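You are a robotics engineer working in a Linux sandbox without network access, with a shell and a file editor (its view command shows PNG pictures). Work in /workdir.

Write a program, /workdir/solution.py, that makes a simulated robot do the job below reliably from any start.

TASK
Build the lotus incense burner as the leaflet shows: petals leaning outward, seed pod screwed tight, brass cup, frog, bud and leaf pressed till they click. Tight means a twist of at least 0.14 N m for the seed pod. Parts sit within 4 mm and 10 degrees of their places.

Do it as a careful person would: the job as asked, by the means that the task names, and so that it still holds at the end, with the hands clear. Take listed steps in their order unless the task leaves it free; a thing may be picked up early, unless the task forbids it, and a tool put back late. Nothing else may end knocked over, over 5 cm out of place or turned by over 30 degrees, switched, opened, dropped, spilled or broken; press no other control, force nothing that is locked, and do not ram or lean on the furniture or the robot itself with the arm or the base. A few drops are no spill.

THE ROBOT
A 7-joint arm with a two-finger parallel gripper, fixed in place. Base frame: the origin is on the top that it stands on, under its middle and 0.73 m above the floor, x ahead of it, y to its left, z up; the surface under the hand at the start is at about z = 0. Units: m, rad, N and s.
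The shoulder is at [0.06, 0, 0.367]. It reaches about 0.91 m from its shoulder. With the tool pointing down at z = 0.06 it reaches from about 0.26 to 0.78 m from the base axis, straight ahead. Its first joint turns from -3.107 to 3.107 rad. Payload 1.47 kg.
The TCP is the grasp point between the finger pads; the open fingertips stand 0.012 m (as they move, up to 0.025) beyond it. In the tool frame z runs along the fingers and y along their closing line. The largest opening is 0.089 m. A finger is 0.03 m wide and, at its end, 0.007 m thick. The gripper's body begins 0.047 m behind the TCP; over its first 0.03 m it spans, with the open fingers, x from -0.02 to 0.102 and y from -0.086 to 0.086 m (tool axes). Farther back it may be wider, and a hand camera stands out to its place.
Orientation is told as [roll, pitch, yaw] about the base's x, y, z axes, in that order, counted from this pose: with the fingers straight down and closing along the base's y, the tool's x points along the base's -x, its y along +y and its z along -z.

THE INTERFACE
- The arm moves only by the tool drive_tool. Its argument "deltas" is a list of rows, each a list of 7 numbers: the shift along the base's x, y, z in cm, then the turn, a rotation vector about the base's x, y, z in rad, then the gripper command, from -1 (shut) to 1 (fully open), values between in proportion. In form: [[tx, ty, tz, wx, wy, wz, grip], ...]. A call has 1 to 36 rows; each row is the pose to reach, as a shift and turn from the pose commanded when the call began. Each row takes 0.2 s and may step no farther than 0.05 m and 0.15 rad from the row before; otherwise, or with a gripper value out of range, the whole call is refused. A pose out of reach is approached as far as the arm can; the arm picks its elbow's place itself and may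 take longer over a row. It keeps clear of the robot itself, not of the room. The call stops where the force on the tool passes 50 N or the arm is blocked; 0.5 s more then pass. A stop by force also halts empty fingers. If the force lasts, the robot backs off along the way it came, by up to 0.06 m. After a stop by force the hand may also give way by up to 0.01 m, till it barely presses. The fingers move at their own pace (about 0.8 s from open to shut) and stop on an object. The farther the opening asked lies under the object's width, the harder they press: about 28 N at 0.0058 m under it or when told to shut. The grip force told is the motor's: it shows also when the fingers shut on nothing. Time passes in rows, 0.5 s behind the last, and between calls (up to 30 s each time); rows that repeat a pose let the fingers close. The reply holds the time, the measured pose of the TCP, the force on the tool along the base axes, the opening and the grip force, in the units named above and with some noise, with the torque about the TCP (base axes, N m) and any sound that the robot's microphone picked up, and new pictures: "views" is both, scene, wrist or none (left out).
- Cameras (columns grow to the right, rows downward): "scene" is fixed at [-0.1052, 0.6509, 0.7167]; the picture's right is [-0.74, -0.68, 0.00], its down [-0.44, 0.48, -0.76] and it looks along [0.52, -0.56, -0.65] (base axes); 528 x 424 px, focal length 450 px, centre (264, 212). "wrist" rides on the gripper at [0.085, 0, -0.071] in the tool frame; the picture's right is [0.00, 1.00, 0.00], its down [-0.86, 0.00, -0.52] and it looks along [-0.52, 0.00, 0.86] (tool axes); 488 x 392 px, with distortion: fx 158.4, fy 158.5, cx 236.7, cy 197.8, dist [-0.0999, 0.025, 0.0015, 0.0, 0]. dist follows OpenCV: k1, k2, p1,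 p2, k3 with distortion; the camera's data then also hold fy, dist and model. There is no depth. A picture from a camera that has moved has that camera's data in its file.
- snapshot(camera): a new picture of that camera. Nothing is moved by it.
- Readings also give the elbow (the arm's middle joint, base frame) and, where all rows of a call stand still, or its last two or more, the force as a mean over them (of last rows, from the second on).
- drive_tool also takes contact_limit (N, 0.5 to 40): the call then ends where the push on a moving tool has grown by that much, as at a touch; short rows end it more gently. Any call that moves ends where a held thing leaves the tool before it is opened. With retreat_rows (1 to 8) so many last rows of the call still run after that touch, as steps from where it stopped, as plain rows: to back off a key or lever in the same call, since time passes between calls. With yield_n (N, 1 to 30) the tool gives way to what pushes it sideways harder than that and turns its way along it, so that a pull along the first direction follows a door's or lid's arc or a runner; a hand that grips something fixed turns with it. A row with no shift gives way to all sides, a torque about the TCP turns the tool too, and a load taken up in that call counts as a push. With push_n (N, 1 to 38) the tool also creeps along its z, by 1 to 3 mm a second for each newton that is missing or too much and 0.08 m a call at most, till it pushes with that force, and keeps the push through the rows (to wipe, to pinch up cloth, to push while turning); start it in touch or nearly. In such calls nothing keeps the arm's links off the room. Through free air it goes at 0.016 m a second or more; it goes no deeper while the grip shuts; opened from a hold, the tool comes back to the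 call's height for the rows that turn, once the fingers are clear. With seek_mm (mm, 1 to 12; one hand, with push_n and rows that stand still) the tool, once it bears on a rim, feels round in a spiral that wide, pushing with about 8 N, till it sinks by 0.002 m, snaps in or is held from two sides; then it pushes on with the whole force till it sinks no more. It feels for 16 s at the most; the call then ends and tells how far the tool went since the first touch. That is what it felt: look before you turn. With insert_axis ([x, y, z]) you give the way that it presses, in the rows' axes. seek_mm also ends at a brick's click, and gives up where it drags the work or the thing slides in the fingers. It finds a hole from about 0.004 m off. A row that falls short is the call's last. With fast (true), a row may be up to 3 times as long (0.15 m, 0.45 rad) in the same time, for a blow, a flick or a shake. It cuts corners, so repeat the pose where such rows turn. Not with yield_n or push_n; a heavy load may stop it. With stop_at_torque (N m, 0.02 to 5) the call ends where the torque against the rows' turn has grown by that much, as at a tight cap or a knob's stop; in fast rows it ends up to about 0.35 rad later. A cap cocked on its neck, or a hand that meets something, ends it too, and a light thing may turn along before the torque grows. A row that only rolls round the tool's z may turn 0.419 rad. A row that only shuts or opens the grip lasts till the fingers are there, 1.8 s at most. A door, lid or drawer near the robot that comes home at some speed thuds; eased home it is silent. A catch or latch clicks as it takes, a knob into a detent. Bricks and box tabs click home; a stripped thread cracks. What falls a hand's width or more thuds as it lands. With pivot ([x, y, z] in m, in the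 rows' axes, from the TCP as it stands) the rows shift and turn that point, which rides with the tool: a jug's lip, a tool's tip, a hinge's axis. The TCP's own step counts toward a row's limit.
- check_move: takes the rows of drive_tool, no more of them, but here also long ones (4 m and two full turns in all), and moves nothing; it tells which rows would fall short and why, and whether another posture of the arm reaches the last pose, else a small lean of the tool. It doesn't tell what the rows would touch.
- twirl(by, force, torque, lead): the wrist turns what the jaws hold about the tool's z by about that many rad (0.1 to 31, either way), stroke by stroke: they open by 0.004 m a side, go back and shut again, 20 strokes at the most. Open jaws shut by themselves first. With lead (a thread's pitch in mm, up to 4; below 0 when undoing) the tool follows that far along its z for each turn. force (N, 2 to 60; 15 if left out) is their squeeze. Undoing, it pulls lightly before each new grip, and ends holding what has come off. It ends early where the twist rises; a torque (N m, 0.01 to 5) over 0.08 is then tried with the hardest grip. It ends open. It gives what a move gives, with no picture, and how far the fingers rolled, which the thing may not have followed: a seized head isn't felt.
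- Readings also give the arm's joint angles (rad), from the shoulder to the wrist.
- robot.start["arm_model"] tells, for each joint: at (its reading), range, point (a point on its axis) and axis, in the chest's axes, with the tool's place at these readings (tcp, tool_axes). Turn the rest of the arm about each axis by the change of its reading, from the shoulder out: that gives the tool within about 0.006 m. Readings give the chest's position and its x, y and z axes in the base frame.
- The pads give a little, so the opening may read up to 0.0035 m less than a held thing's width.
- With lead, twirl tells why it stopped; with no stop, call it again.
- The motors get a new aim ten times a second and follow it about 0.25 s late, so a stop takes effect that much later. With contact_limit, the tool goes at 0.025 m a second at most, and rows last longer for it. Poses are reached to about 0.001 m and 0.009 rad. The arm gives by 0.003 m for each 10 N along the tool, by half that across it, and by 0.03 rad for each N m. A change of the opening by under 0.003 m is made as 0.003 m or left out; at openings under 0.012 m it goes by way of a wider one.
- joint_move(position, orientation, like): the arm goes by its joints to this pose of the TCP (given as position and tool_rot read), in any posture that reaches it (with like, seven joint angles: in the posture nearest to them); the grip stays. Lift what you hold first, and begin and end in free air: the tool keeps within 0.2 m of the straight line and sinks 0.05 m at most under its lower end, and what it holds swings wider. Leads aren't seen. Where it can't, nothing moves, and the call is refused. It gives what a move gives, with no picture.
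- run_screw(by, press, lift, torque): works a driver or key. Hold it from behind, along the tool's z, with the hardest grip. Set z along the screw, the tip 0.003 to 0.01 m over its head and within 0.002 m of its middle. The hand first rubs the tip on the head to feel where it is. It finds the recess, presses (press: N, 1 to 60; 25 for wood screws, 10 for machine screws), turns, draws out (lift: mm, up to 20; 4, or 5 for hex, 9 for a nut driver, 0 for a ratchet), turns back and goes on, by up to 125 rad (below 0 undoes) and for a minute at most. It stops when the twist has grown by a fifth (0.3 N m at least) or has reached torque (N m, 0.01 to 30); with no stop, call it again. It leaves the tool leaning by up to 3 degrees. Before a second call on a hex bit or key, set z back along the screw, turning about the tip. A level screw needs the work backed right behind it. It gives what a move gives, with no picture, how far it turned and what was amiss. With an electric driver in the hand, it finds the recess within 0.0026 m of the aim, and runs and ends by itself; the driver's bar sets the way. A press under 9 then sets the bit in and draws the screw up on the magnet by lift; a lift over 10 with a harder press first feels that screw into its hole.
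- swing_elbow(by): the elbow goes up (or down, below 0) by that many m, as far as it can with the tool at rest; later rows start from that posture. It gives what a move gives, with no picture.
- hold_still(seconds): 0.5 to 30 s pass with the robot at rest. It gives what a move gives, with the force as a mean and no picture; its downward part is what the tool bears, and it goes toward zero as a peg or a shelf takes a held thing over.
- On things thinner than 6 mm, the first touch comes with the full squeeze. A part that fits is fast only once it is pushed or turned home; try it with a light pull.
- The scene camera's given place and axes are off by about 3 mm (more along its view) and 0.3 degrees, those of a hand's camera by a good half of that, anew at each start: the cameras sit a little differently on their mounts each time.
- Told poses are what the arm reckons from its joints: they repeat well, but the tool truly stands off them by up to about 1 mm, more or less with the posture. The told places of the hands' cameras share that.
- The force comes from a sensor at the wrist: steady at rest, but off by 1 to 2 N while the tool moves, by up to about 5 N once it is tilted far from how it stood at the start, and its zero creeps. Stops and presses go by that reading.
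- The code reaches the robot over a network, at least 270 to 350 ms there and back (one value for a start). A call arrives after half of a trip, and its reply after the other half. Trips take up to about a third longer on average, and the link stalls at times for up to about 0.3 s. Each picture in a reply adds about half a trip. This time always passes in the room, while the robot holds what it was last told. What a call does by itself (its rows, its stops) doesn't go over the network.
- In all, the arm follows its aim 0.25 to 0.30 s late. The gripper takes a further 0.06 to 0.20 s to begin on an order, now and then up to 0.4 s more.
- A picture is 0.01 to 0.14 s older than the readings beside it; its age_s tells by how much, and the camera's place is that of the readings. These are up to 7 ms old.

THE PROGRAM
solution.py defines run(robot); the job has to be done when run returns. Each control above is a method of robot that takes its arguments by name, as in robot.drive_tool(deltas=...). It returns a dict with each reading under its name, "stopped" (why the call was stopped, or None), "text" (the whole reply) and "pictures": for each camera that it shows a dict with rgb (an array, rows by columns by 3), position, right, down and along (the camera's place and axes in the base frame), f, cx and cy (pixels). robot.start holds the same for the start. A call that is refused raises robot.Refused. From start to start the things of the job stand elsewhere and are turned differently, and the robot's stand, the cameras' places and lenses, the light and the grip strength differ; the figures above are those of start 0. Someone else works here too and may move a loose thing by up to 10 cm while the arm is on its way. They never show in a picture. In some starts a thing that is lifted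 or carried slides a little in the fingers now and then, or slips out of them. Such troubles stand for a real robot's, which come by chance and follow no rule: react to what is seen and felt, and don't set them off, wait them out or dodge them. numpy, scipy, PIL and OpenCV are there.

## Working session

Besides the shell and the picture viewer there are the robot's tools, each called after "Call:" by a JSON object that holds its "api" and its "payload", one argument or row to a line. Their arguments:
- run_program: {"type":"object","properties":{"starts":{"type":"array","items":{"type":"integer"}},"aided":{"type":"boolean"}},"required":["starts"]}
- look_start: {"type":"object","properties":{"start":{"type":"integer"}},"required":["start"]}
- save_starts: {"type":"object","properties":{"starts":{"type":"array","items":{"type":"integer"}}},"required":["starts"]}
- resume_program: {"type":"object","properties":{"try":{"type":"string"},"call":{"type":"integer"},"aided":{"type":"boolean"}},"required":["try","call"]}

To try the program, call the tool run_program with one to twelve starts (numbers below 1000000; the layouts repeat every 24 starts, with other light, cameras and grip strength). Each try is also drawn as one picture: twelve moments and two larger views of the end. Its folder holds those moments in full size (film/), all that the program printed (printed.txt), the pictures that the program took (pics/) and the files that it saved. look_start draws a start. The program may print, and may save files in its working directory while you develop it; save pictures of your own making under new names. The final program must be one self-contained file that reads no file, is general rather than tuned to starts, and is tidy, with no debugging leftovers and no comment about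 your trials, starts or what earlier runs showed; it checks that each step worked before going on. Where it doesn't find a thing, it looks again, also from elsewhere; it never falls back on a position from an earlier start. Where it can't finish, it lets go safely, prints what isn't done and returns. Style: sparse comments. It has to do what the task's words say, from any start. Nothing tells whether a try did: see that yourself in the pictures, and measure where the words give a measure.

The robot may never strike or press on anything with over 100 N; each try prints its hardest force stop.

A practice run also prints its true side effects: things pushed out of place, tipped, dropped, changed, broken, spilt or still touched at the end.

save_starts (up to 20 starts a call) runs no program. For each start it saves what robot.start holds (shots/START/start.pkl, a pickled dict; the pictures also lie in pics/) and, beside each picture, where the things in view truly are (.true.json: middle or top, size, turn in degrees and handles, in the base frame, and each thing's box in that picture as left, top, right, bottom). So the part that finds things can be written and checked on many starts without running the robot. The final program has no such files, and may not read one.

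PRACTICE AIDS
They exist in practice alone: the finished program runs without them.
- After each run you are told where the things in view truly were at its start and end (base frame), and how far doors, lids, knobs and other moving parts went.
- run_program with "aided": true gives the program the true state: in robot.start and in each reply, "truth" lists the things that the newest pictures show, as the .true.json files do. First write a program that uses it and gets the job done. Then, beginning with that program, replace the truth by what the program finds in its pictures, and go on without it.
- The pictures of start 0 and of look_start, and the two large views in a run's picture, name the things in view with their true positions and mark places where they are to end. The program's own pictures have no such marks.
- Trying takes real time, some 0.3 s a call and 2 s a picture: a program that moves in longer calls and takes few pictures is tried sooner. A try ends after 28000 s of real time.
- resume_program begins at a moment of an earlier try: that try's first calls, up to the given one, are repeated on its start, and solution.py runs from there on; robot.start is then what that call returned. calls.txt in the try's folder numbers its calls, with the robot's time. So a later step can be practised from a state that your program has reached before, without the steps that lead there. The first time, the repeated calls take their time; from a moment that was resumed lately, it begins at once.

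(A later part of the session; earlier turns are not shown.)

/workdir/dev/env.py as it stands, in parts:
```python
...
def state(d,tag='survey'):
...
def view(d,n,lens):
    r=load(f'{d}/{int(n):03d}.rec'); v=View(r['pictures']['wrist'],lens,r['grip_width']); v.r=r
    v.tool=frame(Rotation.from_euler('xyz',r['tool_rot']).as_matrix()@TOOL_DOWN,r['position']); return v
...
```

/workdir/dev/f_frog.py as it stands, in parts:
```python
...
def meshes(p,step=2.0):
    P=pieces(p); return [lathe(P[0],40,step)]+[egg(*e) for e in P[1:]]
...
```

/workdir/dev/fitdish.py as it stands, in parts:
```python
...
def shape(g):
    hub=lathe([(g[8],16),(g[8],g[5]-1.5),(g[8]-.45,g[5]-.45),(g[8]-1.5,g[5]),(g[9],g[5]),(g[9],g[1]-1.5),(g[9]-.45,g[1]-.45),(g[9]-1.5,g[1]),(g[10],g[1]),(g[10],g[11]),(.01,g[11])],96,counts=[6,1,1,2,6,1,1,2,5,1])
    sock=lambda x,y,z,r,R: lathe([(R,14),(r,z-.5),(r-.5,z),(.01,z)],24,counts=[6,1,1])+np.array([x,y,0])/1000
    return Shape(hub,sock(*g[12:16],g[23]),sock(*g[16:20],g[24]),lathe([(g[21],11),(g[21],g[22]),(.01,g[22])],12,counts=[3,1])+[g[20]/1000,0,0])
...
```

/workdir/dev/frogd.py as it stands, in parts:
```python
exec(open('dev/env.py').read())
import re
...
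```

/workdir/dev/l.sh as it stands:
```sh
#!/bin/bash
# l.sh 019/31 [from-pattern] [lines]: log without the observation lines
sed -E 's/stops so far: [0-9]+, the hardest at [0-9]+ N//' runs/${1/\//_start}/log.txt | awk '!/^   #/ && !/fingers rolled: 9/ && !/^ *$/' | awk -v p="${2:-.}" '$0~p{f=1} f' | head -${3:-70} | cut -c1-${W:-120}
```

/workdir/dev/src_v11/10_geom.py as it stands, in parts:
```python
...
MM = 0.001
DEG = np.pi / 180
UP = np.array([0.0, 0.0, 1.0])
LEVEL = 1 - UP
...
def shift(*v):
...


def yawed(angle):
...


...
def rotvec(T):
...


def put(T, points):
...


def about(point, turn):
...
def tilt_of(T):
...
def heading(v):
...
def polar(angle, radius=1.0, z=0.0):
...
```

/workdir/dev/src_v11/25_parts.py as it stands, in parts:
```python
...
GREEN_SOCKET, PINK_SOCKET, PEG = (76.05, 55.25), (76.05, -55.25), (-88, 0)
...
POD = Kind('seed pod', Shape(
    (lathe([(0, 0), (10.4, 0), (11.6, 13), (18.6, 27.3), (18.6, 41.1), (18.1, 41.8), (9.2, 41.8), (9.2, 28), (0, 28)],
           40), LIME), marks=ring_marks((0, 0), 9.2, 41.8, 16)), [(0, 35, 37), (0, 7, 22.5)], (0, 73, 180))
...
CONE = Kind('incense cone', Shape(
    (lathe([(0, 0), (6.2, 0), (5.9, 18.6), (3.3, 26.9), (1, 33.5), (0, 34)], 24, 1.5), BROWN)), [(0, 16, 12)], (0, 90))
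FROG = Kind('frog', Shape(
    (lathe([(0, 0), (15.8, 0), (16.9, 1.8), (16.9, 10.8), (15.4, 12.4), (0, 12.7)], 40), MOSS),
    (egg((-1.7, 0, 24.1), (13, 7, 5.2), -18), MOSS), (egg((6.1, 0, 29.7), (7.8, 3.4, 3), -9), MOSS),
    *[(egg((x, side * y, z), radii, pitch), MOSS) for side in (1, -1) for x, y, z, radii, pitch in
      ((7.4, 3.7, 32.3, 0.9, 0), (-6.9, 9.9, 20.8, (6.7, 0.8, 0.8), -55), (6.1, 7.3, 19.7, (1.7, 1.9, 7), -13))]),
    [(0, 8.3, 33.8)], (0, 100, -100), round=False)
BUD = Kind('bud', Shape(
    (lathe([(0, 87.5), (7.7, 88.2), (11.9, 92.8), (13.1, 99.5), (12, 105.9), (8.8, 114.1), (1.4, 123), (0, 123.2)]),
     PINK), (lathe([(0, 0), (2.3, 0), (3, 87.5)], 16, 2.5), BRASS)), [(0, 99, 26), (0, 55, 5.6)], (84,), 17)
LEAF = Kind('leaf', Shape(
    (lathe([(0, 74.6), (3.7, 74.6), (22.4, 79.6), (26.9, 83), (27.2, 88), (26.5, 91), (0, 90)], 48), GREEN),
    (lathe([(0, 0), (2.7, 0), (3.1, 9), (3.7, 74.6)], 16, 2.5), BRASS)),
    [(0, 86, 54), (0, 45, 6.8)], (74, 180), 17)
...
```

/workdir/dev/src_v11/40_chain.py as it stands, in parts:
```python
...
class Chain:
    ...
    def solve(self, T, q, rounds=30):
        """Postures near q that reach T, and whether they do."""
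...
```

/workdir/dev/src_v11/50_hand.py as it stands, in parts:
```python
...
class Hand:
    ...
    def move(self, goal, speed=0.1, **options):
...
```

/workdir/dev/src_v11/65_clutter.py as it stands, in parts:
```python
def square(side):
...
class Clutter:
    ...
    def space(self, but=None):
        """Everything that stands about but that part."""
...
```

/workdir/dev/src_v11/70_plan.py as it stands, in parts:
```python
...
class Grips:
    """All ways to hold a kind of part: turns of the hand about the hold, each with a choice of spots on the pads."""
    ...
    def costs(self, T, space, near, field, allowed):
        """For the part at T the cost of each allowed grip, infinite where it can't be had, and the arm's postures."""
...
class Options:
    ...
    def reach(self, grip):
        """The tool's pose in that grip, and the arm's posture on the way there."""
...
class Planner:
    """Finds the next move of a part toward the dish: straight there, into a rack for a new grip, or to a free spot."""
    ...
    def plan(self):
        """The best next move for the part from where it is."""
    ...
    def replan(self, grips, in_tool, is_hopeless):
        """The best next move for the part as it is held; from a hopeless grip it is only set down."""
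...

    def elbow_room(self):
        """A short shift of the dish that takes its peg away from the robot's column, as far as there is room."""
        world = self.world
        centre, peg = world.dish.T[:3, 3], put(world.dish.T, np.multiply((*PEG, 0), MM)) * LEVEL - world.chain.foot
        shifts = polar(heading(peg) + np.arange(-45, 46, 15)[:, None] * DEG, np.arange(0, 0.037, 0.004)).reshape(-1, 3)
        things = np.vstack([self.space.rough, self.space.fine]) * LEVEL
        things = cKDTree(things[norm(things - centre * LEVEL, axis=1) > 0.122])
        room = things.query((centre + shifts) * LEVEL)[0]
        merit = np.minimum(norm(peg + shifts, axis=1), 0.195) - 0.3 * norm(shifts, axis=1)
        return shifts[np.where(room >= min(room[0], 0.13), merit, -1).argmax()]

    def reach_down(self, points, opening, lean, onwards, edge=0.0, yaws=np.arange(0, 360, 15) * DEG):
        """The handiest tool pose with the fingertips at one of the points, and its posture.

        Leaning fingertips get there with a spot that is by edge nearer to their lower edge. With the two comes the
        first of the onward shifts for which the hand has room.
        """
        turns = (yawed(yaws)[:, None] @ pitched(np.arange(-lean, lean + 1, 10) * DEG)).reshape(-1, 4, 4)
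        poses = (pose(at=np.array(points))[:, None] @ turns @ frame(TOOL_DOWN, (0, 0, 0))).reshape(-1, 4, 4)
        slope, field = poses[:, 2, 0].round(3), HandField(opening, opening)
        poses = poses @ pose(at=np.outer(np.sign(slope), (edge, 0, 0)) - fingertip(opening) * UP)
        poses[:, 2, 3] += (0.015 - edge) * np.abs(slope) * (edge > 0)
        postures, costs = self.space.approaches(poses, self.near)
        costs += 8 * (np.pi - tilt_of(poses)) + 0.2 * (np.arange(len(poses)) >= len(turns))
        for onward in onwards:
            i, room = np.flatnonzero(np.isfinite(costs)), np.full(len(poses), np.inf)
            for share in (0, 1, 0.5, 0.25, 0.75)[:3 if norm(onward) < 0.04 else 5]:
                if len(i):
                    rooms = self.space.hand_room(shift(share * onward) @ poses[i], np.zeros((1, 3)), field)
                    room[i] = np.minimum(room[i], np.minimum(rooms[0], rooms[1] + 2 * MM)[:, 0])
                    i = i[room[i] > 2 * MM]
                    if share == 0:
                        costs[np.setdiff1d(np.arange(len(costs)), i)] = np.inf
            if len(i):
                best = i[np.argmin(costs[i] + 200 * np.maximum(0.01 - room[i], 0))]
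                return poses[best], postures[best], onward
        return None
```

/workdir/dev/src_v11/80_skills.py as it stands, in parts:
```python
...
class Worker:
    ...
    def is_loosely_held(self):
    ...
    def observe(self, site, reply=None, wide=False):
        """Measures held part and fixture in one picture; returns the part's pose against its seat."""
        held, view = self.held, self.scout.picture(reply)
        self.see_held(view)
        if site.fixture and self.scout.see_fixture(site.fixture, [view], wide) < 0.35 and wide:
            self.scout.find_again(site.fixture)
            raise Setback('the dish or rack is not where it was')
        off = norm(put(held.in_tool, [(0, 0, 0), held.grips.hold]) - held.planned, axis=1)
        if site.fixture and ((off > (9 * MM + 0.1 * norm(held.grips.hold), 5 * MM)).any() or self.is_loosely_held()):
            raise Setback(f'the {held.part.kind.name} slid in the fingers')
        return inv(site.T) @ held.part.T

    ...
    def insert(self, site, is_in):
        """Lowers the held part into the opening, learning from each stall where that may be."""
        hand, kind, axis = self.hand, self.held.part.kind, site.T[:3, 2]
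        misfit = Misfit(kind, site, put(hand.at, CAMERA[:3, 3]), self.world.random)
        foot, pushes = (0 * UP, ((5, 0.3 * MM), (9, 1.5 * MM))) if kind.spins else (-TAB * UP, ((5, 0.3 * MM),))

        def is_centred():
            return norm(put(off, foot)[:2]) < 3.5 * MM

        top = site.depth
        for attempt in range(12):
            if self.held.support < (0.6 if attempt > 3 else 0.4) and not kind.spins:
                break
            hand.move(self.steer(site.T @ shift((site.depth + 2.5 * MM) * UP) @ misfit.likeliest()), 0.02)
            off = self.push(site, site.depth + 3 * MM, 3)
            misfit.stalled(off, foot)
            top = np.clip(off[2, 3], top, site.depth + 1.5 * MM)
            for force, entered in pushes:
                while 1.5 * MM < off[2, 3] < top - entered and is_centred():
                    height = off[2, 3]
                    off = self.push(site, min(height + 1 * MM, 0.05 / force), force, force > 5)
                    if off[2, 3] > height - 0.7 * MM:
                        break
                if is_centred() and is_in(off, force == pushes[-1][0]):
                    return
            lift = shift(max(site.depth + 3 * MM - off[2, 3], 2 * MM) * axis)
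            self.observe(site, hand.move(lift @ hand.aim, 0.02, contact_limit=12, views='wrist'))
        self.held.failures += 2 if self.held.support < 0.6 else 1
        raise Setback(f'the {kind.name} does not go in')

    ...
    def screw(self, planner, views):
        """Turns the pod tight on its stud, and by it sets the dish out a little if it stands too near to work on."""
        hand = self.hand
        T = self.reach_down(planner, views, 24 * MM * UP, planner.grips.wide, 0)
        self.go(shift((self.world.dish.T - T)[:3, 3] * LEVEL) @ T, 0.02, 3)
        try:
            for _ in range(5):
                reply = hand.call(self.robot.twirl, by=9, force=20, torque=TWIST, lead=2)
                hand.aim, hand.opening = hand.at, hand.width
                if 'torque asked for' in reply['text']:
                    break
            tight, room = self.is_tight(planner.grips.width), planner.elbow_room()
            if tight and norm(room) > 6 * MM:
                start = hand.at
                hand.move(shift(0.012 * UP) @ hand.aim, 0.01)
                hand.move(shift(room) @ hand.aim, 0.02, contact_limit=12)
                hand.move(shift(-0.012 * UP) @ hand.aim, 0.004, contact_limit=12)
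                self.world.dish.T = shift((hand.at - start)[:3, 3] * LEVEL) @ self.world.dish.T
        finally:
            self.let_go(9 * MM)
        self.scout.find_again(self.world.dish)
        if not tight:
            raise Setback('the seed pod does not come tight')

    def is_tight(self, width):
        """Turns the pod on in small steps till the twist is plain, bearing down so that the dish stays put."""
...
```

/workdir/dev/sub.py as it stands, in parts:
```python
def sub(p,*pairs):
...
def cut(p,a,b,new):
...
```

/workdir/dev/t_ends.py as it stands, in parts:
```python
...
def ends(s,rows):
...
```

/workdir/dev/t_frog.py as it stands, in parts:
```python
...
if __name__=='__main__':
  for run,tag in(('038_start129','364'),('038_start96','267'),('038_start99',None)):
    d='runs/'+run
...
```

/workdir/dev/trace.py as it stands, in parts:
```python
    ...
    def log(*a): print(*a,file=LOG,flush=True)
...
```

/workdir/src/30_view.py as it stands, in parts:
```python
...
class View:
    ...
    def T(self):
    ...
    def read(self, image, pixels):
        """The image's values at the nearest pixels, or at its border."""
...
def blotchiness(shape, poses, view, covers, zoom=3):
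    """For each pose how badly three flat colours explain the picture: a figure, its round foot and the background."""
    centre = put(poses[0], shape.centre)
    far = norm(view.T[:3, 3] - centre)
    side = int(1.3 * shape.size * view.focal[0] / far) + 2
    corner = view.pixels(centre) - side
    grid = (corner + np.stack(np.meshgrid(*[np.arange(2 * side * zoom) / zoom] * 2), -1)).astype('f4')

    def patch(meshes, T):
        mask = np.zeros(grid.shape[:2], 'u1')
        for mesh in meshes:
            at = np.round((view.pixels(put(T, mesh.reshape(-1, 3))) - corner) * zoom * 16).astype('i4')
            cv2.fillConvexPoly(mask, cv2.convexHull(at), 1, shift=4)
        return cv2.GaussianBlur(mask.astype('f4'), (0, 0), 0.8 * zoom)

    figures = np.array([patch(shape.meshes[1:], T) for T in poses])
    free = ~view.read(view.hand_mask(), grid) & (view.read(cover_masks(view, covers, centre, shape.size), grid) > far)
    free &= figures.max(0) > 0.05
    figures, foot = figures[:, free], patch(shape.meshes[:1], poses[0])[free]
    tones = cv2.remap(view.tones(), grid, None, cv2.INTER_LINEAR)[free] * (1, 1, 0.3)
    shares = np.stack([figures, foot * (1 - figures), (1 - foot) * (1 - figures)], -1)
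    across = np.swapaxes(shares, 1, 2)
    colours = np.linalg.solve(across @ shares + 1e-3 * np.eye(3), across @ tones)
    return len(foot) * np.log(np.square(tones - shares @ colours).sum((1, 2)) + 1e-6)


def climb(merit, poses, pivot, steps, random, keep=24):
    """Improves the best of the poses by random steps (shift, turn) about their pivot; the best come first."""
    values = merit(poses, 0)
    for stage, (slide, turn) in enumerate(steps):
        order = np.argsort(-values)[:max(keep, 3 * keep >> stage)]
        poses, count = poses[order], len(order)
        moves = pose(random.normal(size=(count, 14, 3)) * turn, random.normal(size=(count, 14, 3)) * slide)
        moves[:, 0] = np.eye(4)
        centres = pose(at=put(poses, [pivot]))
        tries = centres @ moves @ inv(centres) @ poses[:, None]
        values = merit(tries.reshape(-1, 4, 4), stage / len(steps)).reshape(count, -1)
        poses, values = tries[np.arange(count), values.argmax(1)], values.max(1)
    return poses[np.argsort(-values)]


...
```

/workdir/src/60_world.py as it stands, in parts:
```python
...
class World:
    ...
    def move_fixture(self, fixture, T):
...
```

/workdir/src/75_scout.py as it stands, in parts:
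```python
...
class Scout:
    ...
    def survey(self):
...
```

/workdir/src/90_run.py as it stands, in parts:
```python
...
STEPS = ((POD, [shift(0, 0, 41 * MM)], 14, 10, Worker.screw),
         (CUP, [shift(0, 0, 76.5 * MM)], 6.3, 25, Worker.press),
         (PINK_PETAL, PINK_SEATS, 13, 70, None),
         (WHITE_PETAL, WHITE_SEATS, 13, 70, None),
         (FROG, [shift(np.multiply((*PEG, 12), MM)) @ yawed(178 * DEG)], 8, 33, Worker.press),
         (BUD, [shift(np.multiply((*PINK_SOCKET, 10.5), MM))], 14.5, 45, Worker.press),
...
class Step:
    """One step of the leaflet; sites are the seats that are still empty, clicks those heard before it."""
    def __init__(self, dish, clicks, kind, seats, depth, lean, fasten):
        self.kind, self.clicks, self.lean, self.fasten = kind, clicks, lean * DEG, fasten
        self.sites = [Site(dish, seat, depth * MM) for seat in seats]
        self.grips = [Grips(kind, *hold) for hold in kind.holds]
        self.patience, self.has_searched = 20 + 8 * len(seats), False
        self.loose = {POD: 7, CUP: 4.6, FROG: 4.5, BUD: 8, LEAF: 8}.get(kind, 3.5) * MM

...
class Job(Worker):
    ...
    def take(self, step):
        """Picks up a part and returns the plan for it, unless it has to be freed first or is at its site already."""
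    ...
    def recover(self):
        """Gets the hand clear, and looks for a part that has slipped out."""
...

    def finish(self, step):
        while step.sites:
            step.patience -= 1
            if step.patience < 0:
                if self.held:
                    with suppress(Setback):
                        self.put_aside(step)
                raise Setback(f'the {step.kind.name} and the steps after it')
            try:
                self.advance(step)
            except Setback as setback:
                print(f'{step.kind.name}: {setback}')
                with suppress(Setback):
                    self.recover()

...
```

```bash
cd /workdir; export OMP_NUM_THREADS=1; cp -r src dev/src_v12; cat > /tmp/p.py <<'EOF'
exec(open('dev/sub.py').read())
cut('src/30_view.py','''    figures, foot = figures[:, free], patch(''','def climb(merit','''    foot, misses = patch(shape.meshes[:1], poses[0])[free], []
    tones = cv2.remap(view.tones(), grid, None, cv2.INTER_LINEAR)[free] * (1, 1, 0.3)
    for figure in figures[:, free]:
        shares = np.stack([figure, foot * (1 - figure), (1 - foot) * (1 - figure)], 1)
        colours = np.linalg.solve(shares.T @ shares + 1e-3 * np.eye(3), shares.T @ tones)
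        misses.append(np.square(tones - shares @ colours).sum() + 1e-6)
    return len(foot) * np.log(misses)


''')
sub('src/90_run.py','''        self.grips = [Grips(kind, *hold) for hold in kind.holds]
        self.patience, self.has_searched = 20 + 8 * len(seats), False
''','''        self.patience, self.has_searched, self.grips = 20 + 8 * len(seats), False, []
''','''    def finish(self, step):
        while step.sites:''','''    def finish(self, step):
        step.grips = [Grips(step.kind, *hold) for hold in step.kind.holds if step.sites]
        while step.sites:''','''                with suppress(Setback):
                    self.recover()

''','''                with suppress(Setback):
                    self.recover()
        step.grips = []

''')
sub('src/80_skills.py','''        if site.fixture and ((off > (9 * MM + 0.1 * norm(held.grips.hold), 5 * MM)).any() or self.is_loosely_held()):
''','''        is_cone = held.part.kind is CONE
        limits = (4 * MM, 3.5 * MM) if is_cone else (9 * MM + 0.1 * norm(held.grips.hold), 5 * MM)
        if site.fixture and ((off > limits).any() or self.is_loosely_held()):
            # A cone that missed the cup would be lost among the petals, so it is gripped anew.
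            held.failures += 2 * is_cone
''','''            return norm(put(off, foot)[:2]) < 3.5 * MM
''','''            return norm(put(off, foot)[:2]) < (2.2 if kind is CONE else 3.5) * MM
''','''        for attempt in range(12):
            if self.held.support''','''        for attempt in range(7 if kind is CONE else 12):
            if self.held.support''','''        self.held.failures += 2 if self.held.support < 0.6 else 1
''','''        self.held.failures += 2 if self.held.support < 0.6 or kind is CONE else 1
''','''            tight, room = self.is_tight(planner.grips.width), planner.elbow_room()
            if tight and norm(room) > 6 * MM:
                start = hand.at
                hand.move(shift(0.012 * UP) @ hand.aim, 0.01)
                hand.move(shift(room) @ hand.aim, 0.02, contact_limit=12)
                hand.move(shift(-0.012 * UP) @ hand.aim, 0.004, contact_limit=12)
                self.world.dish.T = shift((hand.at - start)[:3, 3] * LEVEL) @ self.world.dish.T
''','''            tight, (room, turn) = self.is_tight(planner.grips.width), planner.elbow_room()
            if tight and (norm(room) > 6 * MM or turn):
                start, dish = hand.at, self.world.dish
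                hand.move(shift(0.012 * UP) @ hand.aim, 0.01)
                goal = shift(room) @ about(dish.T[:3, 3], turn * UP) @ hand.aim
                hand.move(goal, 0.02 if norm(room) > 0.03 else 0.005, contact_limit=12)
                hand.move(shift(-0.012 * UP) @ hand.aim, 0.004, contact_limit=12)
                turn = rotvec(hand.at @ inv(start))[2]
                dish.T = shift((hand.at - start)[:3, 3] * LEVEL) @ dish.T @ yawed(turn)
'''.replace("0.02 if norm(room) > 0.03 else 0.005","0.015"))
cut('src/70_plan.py','    def elbow_room(self):','    def reach_down(self','''    def elbow_room(self):
        """A short shift and a small clockwise turn of the dish that take its peg away from the robot's column."""
        world, turns = self.world, np.array([0, -8, -15]) * DEG
        centre = world.dish.T[:3, 3] * LEVEL
        pegs = put(world.dish.T @ yawed(turns), [np.multiply((*PEG, 0), MM)]) * LEVEL - world.chain.foot
        ways = heading(pegs[0, 0]) + np.arange(-45, 46, 15)[:, None] * DEG
        shifts = polar(ways, np.arange(0, 0.041, 0.004)).reshape(-1, 3)
        things = np.vstack([self.space.rough, self.space.fine]) * LEVEL
        room = cKDTree(things[norm(things - centre, axis=1) > 0.122]).query(centre + shifts)[0]
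        merit = np.minimum(norm(pegs + shifts, axis=-1), 0.195) - 0.3 * norm(shifts, axis=1) + 0.025 * turns[:, None]
        turn, i = np.unravel_index(np.where(room >= min(room[0], 0.13), merit, -1).argmax(), merit.shape)
        return shifts[i], turns[turn]

''')
EOF
python /tmp/p.py; python dev/lint.py | grep -v "unused local"; cat >> dev/env.py <<'EOF'
def step_of(W,i):
    s=Step(W.dish,0,*STEPS[i]); s.grips=[Grips(s.kind,*h) for h in s.kind.holds]; return s
EOF
cat > /tmp/q.py <<'EOF'
exec(open('dev/env.py').read())
for d in ['042_start153','042_start120','042_start122','042_start142','042_start133','042_start127','041_start84','038_start97','038_start99','036_start95','036_start91']:
    W,K=state('runs/'+d); pod=[p for p in W.parts if p.kind is POD][0]; P=Planner(K,step_of(W,0),pod,W.q); s,t=P.elbow_room()
    r=lambda T:round(norm(put(T,np.multiply((*PEG,0),MM))*LEVEL-W.chain.foot)*1000); D=shift(s)@W.dish.T@yawed(t)
    print(d,(s*1000).round(),round(t/DEG),r(W.dish.T),r(D))
    if d=='042_start153': D153=D
W,K=state('runs/042_start153','294'); f=[p for p in W.parts if p.kind is FROG][0]
W.move_fixture(W.dish,D153); P=Planner(K,step_of(W,4),f,W.q); e=P.ends[0]; c=(e.costs+P.grips.cost)
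for i in np.argsort(c.min(1))[:4]:
    j=c[i].argmin(); T,q=e.reach((i,j)); print(f'{c[i,j]:.1f} lean {180-tilt_of(T)/DEG:.0f} yaw {heading(-T[:3,0])/DEG:.0f}',np.round(q,2))
for i,k in((5,BUD),(6,LEAF)):
    P=Planner(K,step_of(W,i),[p for p in W.parts if p.kind is k][0],W.q); print(k.name,P.ends[0].costs.min())
W,K=state('runs/042_start133','500'); c=[p for p in W.parts if p.kind is CONE][0]; s=step_of(W,7); P=Planner(K,s,c,W.q); pl=P.plan()
for sw in(0,.38,-.38):
    r=P.replan(pl.grips,inv(pl.take[0])@c.T@about(CONE.hold,(0,sw,0)),True); print(r.cost,r.site.T[:3,3],tilt_of(r.site.T),180-tilt_of(r.leave[0])/DEG)
EOF
timeout 250 python /tmp/q.py; timeout 100 python dev/t_bear.py | tail -3; cat > dev/e_mix.py <<'EOF'
def _test(J):
    import traceback
    try:
        J.scout.survey(); W=J.world
        peg=lambda:norm(put(W.dish.T,np.multiply((*PEG,0),MM))*LEVEL-W.chain.foot); near=peg()<.16; log('peg',round(peg()*1000))
        ob=Worker.observe; done=[]
        def observe(K,site,*a,**k):
            if K.held.part.kind is CONE and not done and a: done.append(1); K.held.planned=K.held.planned+.005
            return ob(K,site,*a,**k)
        Worker.observe=observe
        for i in ((0,4) if near else (0,1,7)):
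            step=Step(W.dish,J.hand.clicks,*STEPS[i]); step.patience=9; J.finish(step); log('peg',round(peg()*1000))
        log('end',J.hand.reply['t'])
    except Setback as e: log('! end',e)
    except Exception: log('! '+traceback.format_exc())
Job.build=_test
EOF
dev/build.sh t dev/e_mix.py
```

```text
used once []
stored only set()
self-attrs never stored {'LOW', 'HIGH', 'FAR', 'STEP'}
long lines 0
042_start153 [37. 14.  0.] -15 130 183
042_start120 [34. 20.  0.] -15 142 193
042_start122 [-0. -0.  0.] 0 202 202
042_start142 [15. -4.  0.] 0 179 195
042_start133 [ 0. -0.  0.] 0 197 197
042_start127 [0. 0. 0.] 0 240 240
041_start84 [ 0. -0.  0.] 0 199 199
038_start97 [ 8. -9.  0.] 0 186 196
038_start99 [39. 10.  0.] -15 134 186
036_start95 [ 0. -0.  0.] 0 281 281
036_start91 [15.  7.  0.] 0 180 196
5.0 lean 8 yaw -21 [ 1.33  0.2  -1.14  2.71 -2.62 -0.53  0.07]
5.7 lean 7 yaw 159 [ 1.65 -0.11 -0.74  2.88  2.55 -0.37 -1.32]
5.9 lean 0 yaw 159 [ 2.19 -0.56 -1.36  2.89  2.12 -0.65 -1.  ]
5.9 lean 0 yaw 159 [ 2.19 -0.56 -1.36  2.89  2.12 -0.65 -1.  ]
bud 0.1917623210118049
leaf 0.11955363899340779
2.892896787311319 [0.23 0.38 0.02] 0.0 7.500000000000057
2.875143572729202 [0.23 0.38 0.02] 0.0 14.935884805774549
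3.0555000109963752 [0.23 0.38 0.02] 0.0 28.92841810988304
runs/040_start129 [np.float64(2.2), np.float64(-0.8), np.float64(-0.8)] 0.71 1.4
runs/040_start94 [np.float64(8.9), np.float64(-3.1), np.float64(-3.1)] 0.82 0.5
runs/040_start96 [np.float64(169.4), np.float64(-1.5), np.float64(-1.6)] 0.82 0.4
```

```bash
cd /workdir && ls && cat dev/build.sh && cat dev/e_mix.py
```

```text
dev
pics
runs
shots
solution.py
src
start0
view
#!/bin/bash
# no arg: final program; "t": traced program; other args: traced + tails
cd /workdir
if [ -z "$1" ]; then cat src/*.py > solution.py; else shift; cat src/*.py dev/dbg.py dev/trace.py "$@" > solution.py; fi
python -m py_compile solution.py && rm -rf __pycache__
def _test(J):
    import traceback
    try:
        J.scout.survey(); W=J.world
        peg=lambda:norm(put(W.dish.T,np.multiply((*PEG,0),MM))*LEVEL-W.chain.foot); near=peg()<.16; log('peg',round(peg()*1000))
        ob=Worker.observe; done=[]
        def observe(K,site,*a,**k):
            if K.held.part.kind is CONE and not done and a: done.append(1); K.held.planned=K.held.planned+.005
            return ob(K,site,*a,**k)
        Worker.observe=observe
        for i in ((0,4) if near else (0,1,7)):
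            step=Step(W.dish,J.hand.clicks,*STEPS[i]); step.patience=9; J.finish(step); log('peg',round(peg()*1000))
        log('end',J.hand.reply['t'])
    except Setback as e: log('! end',e)
    except Exception: log('! '+traceback.format_exc())
Job.build=_test
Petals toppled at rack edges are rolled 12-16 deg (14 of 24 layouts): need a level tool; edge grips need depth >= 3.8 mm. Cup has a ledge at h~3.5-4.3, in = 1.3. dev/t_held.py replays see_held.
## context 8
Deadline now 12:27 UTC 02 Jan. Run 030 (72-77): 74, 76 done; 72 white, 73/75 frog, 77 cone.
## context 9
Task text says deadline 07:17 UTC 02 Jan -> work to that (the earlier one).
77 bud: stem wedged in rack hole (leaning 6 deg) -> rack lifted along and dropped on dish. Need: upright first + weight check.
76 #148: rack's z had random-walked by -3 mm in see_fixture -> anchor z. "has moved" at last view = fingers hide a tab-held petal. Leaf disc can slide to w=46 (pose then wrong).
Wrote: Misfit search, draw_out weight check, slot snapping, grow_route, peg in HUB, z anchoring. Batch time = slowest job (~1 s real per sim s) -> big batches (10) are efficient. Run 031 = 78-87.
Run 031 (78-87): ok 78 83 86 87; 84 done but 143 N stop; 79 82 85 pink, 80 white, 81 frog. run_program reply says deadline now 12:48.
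## context 10
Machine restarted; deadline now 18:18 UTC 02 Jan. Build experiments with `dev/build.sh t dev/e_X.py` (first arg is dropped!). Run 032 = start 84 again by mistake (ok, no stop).
84's 143 N: wrist hit the wall in a long joint_move that left the joint-linear path by 0.22 rad (planned room 38 mm).
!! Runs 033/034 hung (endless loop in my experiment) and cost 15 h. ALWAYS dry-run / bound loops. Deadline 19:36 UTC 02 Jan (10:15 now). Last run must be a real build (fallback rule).
```

```bash
cd /workdir && dev/build.sh t dev/e_mix.py && tail -20 solution.py && free -m && pgrep -af python | head
```

```text
        finally: log('end',J.hand.reply['t'],f'cpu {time.process_time():.0f} mem {resource.getrusage(0).ru_maxrss//1024}'); J.scout.clutter and state(J.scout,'end')
    Job.build=build
    globals()['print']=lambda *a,**k:__import__('builtins').print(*a,**k) if k or not ': ' in str(a[0]) or 'Not' in str(a[0]) or 'Error' in str(a[0]) else None
_trace()
def _test(J):
    import traceback
    try:
        J.scout.survey(); W=J.world
        peg=lambda:norm(put(W.dish.T,np.multiply((*PEG,0),MM))*LEVEL-W.chain.foot); near=peg()<.16; log('peg',round(peg()*1000))
        ob=Worker.observe; done=[]
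        def observe(K,site,*a,**k):
            if K.held.part.kind is CONE and not done and a: done.append(1); K.held.planned=K.held.planned+.005
            return ob(K,site,*a,**k)
        Worker.observe=observe
        for i in ((0,4) if near else (0,1,7)):
            step=Step(W.dish,J.hand.clicks,*STEPS[i]); step.patience=9; J.finish(step); log('peg',round(peg()*1000))
        log('end',J.hand.reply['t'])
    except Setback as e: log('! end',e)
    except Exception: log('! '+traceback.format_exc())
Job.build=_test
               total        used        free      shared  buff/cache   available
Mem:            3984         390        3260          13         599        3594
Swap:              0           0           0
```

Call:
{"api": "run_program", "payload": {
  "starts": [129,96,133]
}}

```text
start 129: the program ran to its end; ended at 520 s after 234 calls; force stops 0; side effects: none; picture: runs/043_start129/film.png
truly, at the start (base frame, m): lotus leaf dish middle [0.269, 0.04, 0.028], turned -93.0 degrees; small pink petal middle [0.524, -0.269, 0.005], turned -141.0 degrees; small pink petal middle [0.418, -0.332, 0.005], turned 21.0 degrees; small pink petal middle [0.335, -0.333, 0.024], turned 127.0 degrees; small pink petal middle [0.067, -0.347, 0.005], turned -101.0 degrees; small pink petal middle [0.379, -0.266, 0.005], turned 152.0 degrees; large white petal middle [0.232, 0.416, 0.021], turned -66.0 degrees; large white petal middle [0.04, 0.418, 0.006], turned 165.0 degrees; large white petal middle [0.271, 0.332, 0.037], turned 0.0 degrees; large white petal middle [0.441, 0.343, 0.006], turned 12.0 degrees; incense cone middle [0.397, -0.2, 0.017], turned -138.0 degrees; seed pod middle [0.319, -0.168, 0.041], turned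 86.0 degrees; brass incense cup middle [0.446, -0.364, 0.01], turned -101.0 degrees; lotus bud middle [0.311, -0.281, 0.066], turned -94.0 degrees; lotus leaf middle [0.333, 0.365, 0.05], turned -90.0 degrees; burner frog middle [0.333, 0.24, 0.036], turned -90.0 degrees
truly, at the end (base frame, m): lotus leaf dish middle [0.269, 0.04, 0.028], turned -93.0 degrees; small pink petal middle [0.524, -0.269, 0.005], turned -141.0 degrees; small pink petal middle [0.418, -0.332, 0.005], turned 21.0 degrees; small pink petal middle [0.335, -0.333, 0.024], turned 127.0 degrees; small pink petal middle [0.067, -0.347, 0.005], turned -101.0 degrees; small pink petal middle [0.379, -0.266, 0.005], turned 152.0 degrees; large white petal middle [0.232, 0.416, 0.021], turned -66.0 degrees; large white petal middle [0.271, 0.332, 0.037], turned 0.0 degrees; large white petal middle [0.441, 0.343, 0.006], turned 12.0 degrees; incense cone middle [0.397, -0.2, 0.017], turned -138.0 degrees; seed pod middle [0.218, -0.205, 0.041], turned 96.0 degrees; brass incense cup middle [0.446, -0.364, 0.01], turned -101.0 degrees; lotus bud middle [0.311, -0.283, 0.065], turned -94.0 degrees; lotus leaf middle [0.333, 0.365, 0.05], turned -90.0 degrees; burner frog middle [0.333, 0.24, 0.036], turned -90.0 degrees; petal rack middle [0.24, -0.223, 0.01], turned -94.0 degrees

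start 96: the program ran to its end; ended at 379 s after 138 calls; force stops 0; side effects: none; picture: runs/043_start96/film.png
truly, at the start (base frame, m): lotus leaf dish middle [0.285, 0.035, 0.028], turned -92.0 degrees; small pink petal middle [0.374, -0.119, 0.022], turned -92.0 degrees; small pink petal middle [0.584, -0.316, 0.005], turned -101.0 degrees; small pink petal middle [0.37, -0.376, 0.005], turned 119.0 degrees; small pink petal middle [0.308, -0.201, 0.039], turned 0.0 degrees; small pink petal middle [0.439, -0.228, 0.005], turned -142.0 degrees; large white petal middle [0.238, 0.396, 0.024], turned -74.0 degrees; large white petal middle [0.158, 0.318, 0.006], turned 6.0 degrees; large white petal middle [0.549, 0.294, 0.006], turned 15.0 degrees; large white petal middle [0.321, 0.332, 0.037], turned 0.0 degrees; large white petal middle [0.525, 0.394, 0.006], turned 175.0 degrees; incense cone middle [0.528, -0.327, 0.017], turned -54.0 degrees; seed pod middle [0.378, -0.175, 0.041], turned 90.0 degrees; lotus bud middle [0.378, -0.288, 0.066], turned -90.0 degrees; lotus leaf middle [0.406, 0.329, 0.026], turned 152.0 degrees; burner frog middle [0.383, 0.24, 0.036], turned -90.0 degrees
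truly, at the end (base frame, m): lotus leaf dish middle [0.321, 0.046, 0.028], turned -113.0 degrees; small pink petal middle [0.374, -0.119, 0.022], turned -92.0 degrees; small pink petal middle [0.37, -0.376, 0.005], turned 119.0 degrees; small pink petal middle [0.308, -0.201, 0.039], turned 0.0 degrees; large white petal middle [0.238, 0.396, 0.024], turned -74.0 degrees; large white petal middle [0.158, 0.318, 0.006], turned 6.0 degrees; large white petal middle [0.549, 0.294, 0.006], turned 15.0 degrees; large white petal middle [0.321, 0.332, 0.037], turned 0.0 degrees; large white petal middle [0.525, 0.394, 0.006], turned 175.0 degrees; seed pod middle [0.321, 0.046, 0.062], turned 95.0 degrees; lotus bud middle [0.378, -0.288, 0.066], turned -90.0 degrees; lotus leaf middle [0.406, 0.329, 0.026], turned 152.0 degrees; burner frog middle [0.24, 0.08, 0.027], turned -113.0 degrees; petal rack middle [0.303, 0.295, 0.01], turned -90.0 degrees; petal rack middle [0.303, -0.235, 0.01], turned -90.0 degrees; leaflet middle [0.599, 0.017, 0.133], turned -91.0 degrees

start 133: the program ran to its end; ended at 626 s after 261 calls; force stops 0; side effects: none; picture: runs/043_start133/film.png
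truly, at the start (base frame, m): lotus leaf dish middle [0.325, 0.089, 0.028], turned -88.0 degrees; small pink petal middle [0.244, -0.326, 0.004], turned 132.0 degrees; small pink petal middle [0.274, -0.386, 0.005], turned -152.0 degrees; small pink petal middle [0.322, -0.139, 0.039], turned -6.0 degrees; small pink petal middle [0.485, -0.273, 0.005], turned 110.0 degrees; large white petal middle [0.246, 0.419, 0.037], turned 0.0 degrees; large white petal middle [0.131, 0.465, 0.006], turned 149.0 degrees; large white petal middle [0.139, 0.339, 0.006], turned 8.0 degrees; large white petal middle [0.321, 0.382, 0.037], turned 0.0 degrees; large white petal middle [0.321, 0.308, 0.037], turned 0.0 degrees; incense cone middle [0.473, 0.059, 0.017], turned 79.0 degrees; seed pod middle [0.394, -0.12, 0.041], turned 84.0 degrees; brass incense cup middle [0.459, -0.128, 0.01], turned 37.0 degrees; lotus bud middle [0.383, -0.233, 0.066], turned -96.0 degrees; lotus leaf middle [0.462, 0.374, 0.015], turned -114.0 degrees; burner frog middle [0.383, 0.29, 0.036], turned -90.0 degrees
truly, at the end (base frame, m): lotus leaf dish middle [0.325, 0.089, 0.028], turned -89.0 degrees; small pink petal middle [0.244, -0.326, 0.004], turned 132.0 degrees; small pink petal middle [0.274, -0.386, 0.005], turned -152.0 degrees; small pink petal middle [0.127, -0.32, 0.005], turned -129.0 degrees; small pink petal middle [0.322, -0.139, 0.039], turned -6.0 degrees; small pink petal middle [0.485, -0.273, 0.005], turned 110.0 degrees; large white petal middle [0.246, 0.419, 0.037], turned 0.0 degrees; large white petal middle [0.131, 0.465, 0.006], turned 149.0 degrees; large white petal middle [0.139, 0.339, 0.006], turned 8.0 degrees; large white petal middle [0.321,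 0.382, 0.037], turned 0.0 degrees; large white petal middle [0.321, 0.308, 0.037], turned 0.0 degrees; incense cone middle [0.325, 0.09, 0.105], turned -91.0 degrees; seed pod middle [0.325, 0.089, 0.062], turned 128.0 degrees; brass incense cup middle [0.325, 0.089, 0.086], turned 115.0 degrees; lotus bud middle [0.383, -0.233, 0.066], turned -96.0 degrees; lotus leaf middle [0.462, 0.374, 0.015], turned -114.0 degrees
```

```bash
cd /workdir && W=220 dev/l.sh 043/129 | head -90
```

```text
survey 62.2 2 se85/0 bu73/3 le82/1 fr72/1 pi76/69 pi84/69 pi83/66 pi82/69 pi79/69 wh86/52 wh91/51 wh82/22 wh88/0 wh86/52 br72/1 in81/0
peg 128
#16 c39 t84 seed pod 318,-168,21 t1 y3 m0.87 v2
  plan -0.5 dish 268,40,41 t0 y-4 lean 9 8 pad 0,0,13  out 1s
! #19 c49 advance the seed pod slipped out
  found #22 313,-177,30 t73 y-114 m0.78
#25 c64 t131 seed pod 313,-176,29 t74 y-115 m0.84 v2
  plan 4.8 spot 188,-280,22 t0 y0 lean 7 67 pad -0,0,18  out 7s
  confirm #25 0.0,0.0,1.2
  held #28 w36.9 s0.78 0.5,1.4,18.7 -0,5,0
#34 c96 t196 seed pod 185,-281,20 t1 y79 m0.86 v2
  plan -0.6 dish 268,40,41 t0 y-4 lean 8 8 pad 0,0,13  out 0s
! #35 c101 advance the seed pod has moved
! #37 forgot seed pod 184,-281,20 t2 y80
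! #37 c108 advance the seed pod is not where it was
#40 c115 t233 seed pod 188,-197,61 t180 y96 m0.86 v2
  plan 31.6 spot 218,-205,63 t180 y180 lean 67 68 pad -8,0,23  in 11s
  held #43 w21.9 s0.84 -8.4,1.3,23.2 1,1,1
#49 c140 t292 seed pod 216,-206,61 t179 y100 m0.87 v2
  plan 31.7 spot 218,-205,63 t180 y180 lean 67 68 pad -8,0,23  in 12s
  held #52 w21.6 s0.12 -8.3,1.2,22.6 0,2,0
#58 c165 t351 seed pod 217,-205,61 t179 y99 m0.85 v2
  plan 31.7 spot 218,-205,63 t180 y180 lean 67 68 pad -8,0,23  in 11s
  held #61 w21.9 s0.81 -8.7,1.0,23.1 -1,1,-1
#67 c190 t411 seed pod 216,-205,61 t179 y99 m0.85 v2
  plan 31.7 spot 218,-205,63 t180 y180 lean 67 68 pad -8,0,23  in 10s
  held #70 w21.6 s0.21 -8.2,1.4,23.0 0,2,1
#76 c215 t469 seed pod 216,-205,60 t180 y101 m0.87 v2
  plan 31.7 spot 218,-205,63 t180 y180 lean 67 68 pad -8,0,23  in 12s
  held #79 w21.9 s0.73 -8.2,1.4,22.9 1,1,1
! end the seed pod and the steps after it
```

```bash
cd /workdir && W=160 dev/l.sh 043/96 | head -50; echo; W=160 dev/l.sh 043/133 | tail -50
```

```text
survey 60.4 2 se83/1 bu88/3 le76/92 fr78/1 pi84/35 pi87/69 pi86/69 pi88/70 pi80/1 wh93/1 wh88/51 wh89/46 wh93/51 wh93/51 br83/1 in92/0
peg 141
  seated #15 s0.69 m0.62/0.87 -0.0,0.0,1.2 r -0.7,0.6,0.1
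#16 c34 t83 seed pod 377,-176,21 t0 y22 m0.89 v2
  plan -0.3 dish 284,34,41 t0 y-2 lean 8 8 pad 0,0,16  out 1s
  held #19 w36.7 s0.82 -0.1,0.3,16.3 1,-1,1
  seated #27 s0.72 m0.78/0.77 0.2,-0.1,4.8 r -0.1,0.2,-0.6
#28 c61 t138 seed pod 284,34,46 t0 y-3 m0.78 v2
  down #29 lean 0 part 1.3,0.4,5.5 r 0.3,-1.6,-0.0
     fingers rolled: 0.75 stopped: the twist at the wrist rose to the torque asked for
  tight True [-0.1, -0.06, 0.24] [-1.3 -0.4  2.9] 3
TICK seed pod #32 c86 t270
peg 197
#37 c95 t285 frog 382,240,20 t1 y178 m0.84 v4
  plan 0.6 dish 240,80,12 t0 y155 lean 22 23 pad 7,0,22  in 1s
  held #40 w34.1 s0.30 7.3,-0.0,22.4 -1,-0,0
  seated #47 s0.63 m0.72/0.77 -0.3,0.3,0.7 r -0.8,-0.4,-0.0
#50 c127 t350 frog 240,79,13 t1 y155 m0.72 v4
  confirm #50 -0.3,0.8,-0.9
  down #51 lean 0 part 0.4,-0.5,-0.3 r -0.8,-0.2,-0.3
    press 3 239.9,79.8,43.6 F -1,0,2
     heard: snap
    press 14 240.1,79.9,42.7 F -0,0,0
TICK frog #51 c139 t378
peg 197
end 378.4

peg 197
#15 c37 t82 seed pod 394,-121,21 t1 y39 m0.87 v2
  plan 0.2 dish 325,89,41 t0 y2 lean 8 8 pad -0,-0,13  out 1s
  held #18 w36.3 s0.80 -0.0,1.7,13.4 1,0,-0
  seated #26 s0.68 m0.75/0.74 0.2,0.1,5.2 r 0.4,-0.3,0.4
#27 c62 t132 seed pod 325,89,46 t0 y2 m0.75 v2
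  down #28 lean 0 part -0.5,0.4,5.7 r 1.8,0.2,0.8
     fingers rolled: 0.524 stopped: the twist at the wrist rose to the torque asked for
  tight True [-0.05, 0.02, 0.23] [-3.6 -1.8 10.3] 10
TICK seed pod #31 c90 t272
peg 197
#34 c95 t281 brass cup 460,-129,-2 t2 y-146 m0.77 v2
  plan 0.8 dish 325,89,76 t0 y1 lean 5 8 pad -0,-0,23  out 0s
! #37 c106 advance the brass cup slipped out
  found #40 438,-59,9 t90 y91 m0.76
#43 c117 t322 brass cup 438,-60,9 t90 y126 m0.74 v2
! no plan 0s
! shove ('0,42,0', 0)
  confirm #43 -0.3,1.1,-0.9
    press 2 445.9,-90.9,-0.2 F -0,0,-0
  shoved to 438,-22,8 t90 y176
#47 c132 t355 brass cup 436,-27,19 t180 y77 m0.83 v2
  plan 16.3 spot 265,-238,31 t90 y-120 lean 68 23 pad -8,0,23  out 18s
  confirm #49 0.8,-0.4,1.4
  held #50 w17.6 s0.47 -6.9,0.7,22.3 1,-3,-1
#56 c164 t433 brass cup 259,-247,19 t1 y-142 m0.77 v2
  plan 1.0 dish 325,89,76 t0 y1 lean 7 8 pad -0,-0,23  out 0s
  confirm #56 -0.5,-0.3,-1.3
  held #59 w18.0 s0.31 -0.3,1.2,20.4 0,-2,0
  seated #67 s0.77 m0.78/0.77 0.1,-0.0,-1.1 r -1.4,1.5,-0.2
#68 c191 t485 brass cup 325,89,75 t2 y1 m0.78 v2
  down #69 lean 0 part -0.5,0.3,-0.3 r -1.5,2.5,-0.4
    press 3 325.5,89.6,96.8 F 0,-0,0
    press 14 325.6,89.7,96.8 F -1,-1,1
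     heard: snap
    press 26 325.7,89.8,95.4 F -0,-1,1
TICK brass cup #69 c202 t510
peg 197
#72 c206 t516 incense cone 473,58,1 t1 y-103 m0.86 v2
  plan 1.6 dish 325,89,88 t0 y1 lean 7 8 pad -0,0,23  out 1s
  held #75 w12.1 s0.81 0.0,0.6,22.8 -0,-1,-1
! #77 c224 advance the incense cone slid in the fingers
  replan 3.1 spot 260,-247,22 t0 y0 lean None 6 pad 1,2,23  out 1s
#84 c241 t584 incense cone 261,-247,20 t0 y92 m0.53 v2
  plan 0.6 dish 325,88,88 t0 y1 lean 7 8 pad 0,0,23  out 0s
  held #87 w12.1 s0.85 0.4,1.2,22.3 1,-0,1
  seated #92 s0.93 m0.40/0.53 0.1,0.2,-0.2 r -0.3,0.6,0.0
TICK incense cone #92 c262 t626
peg 198
end 625.7
```

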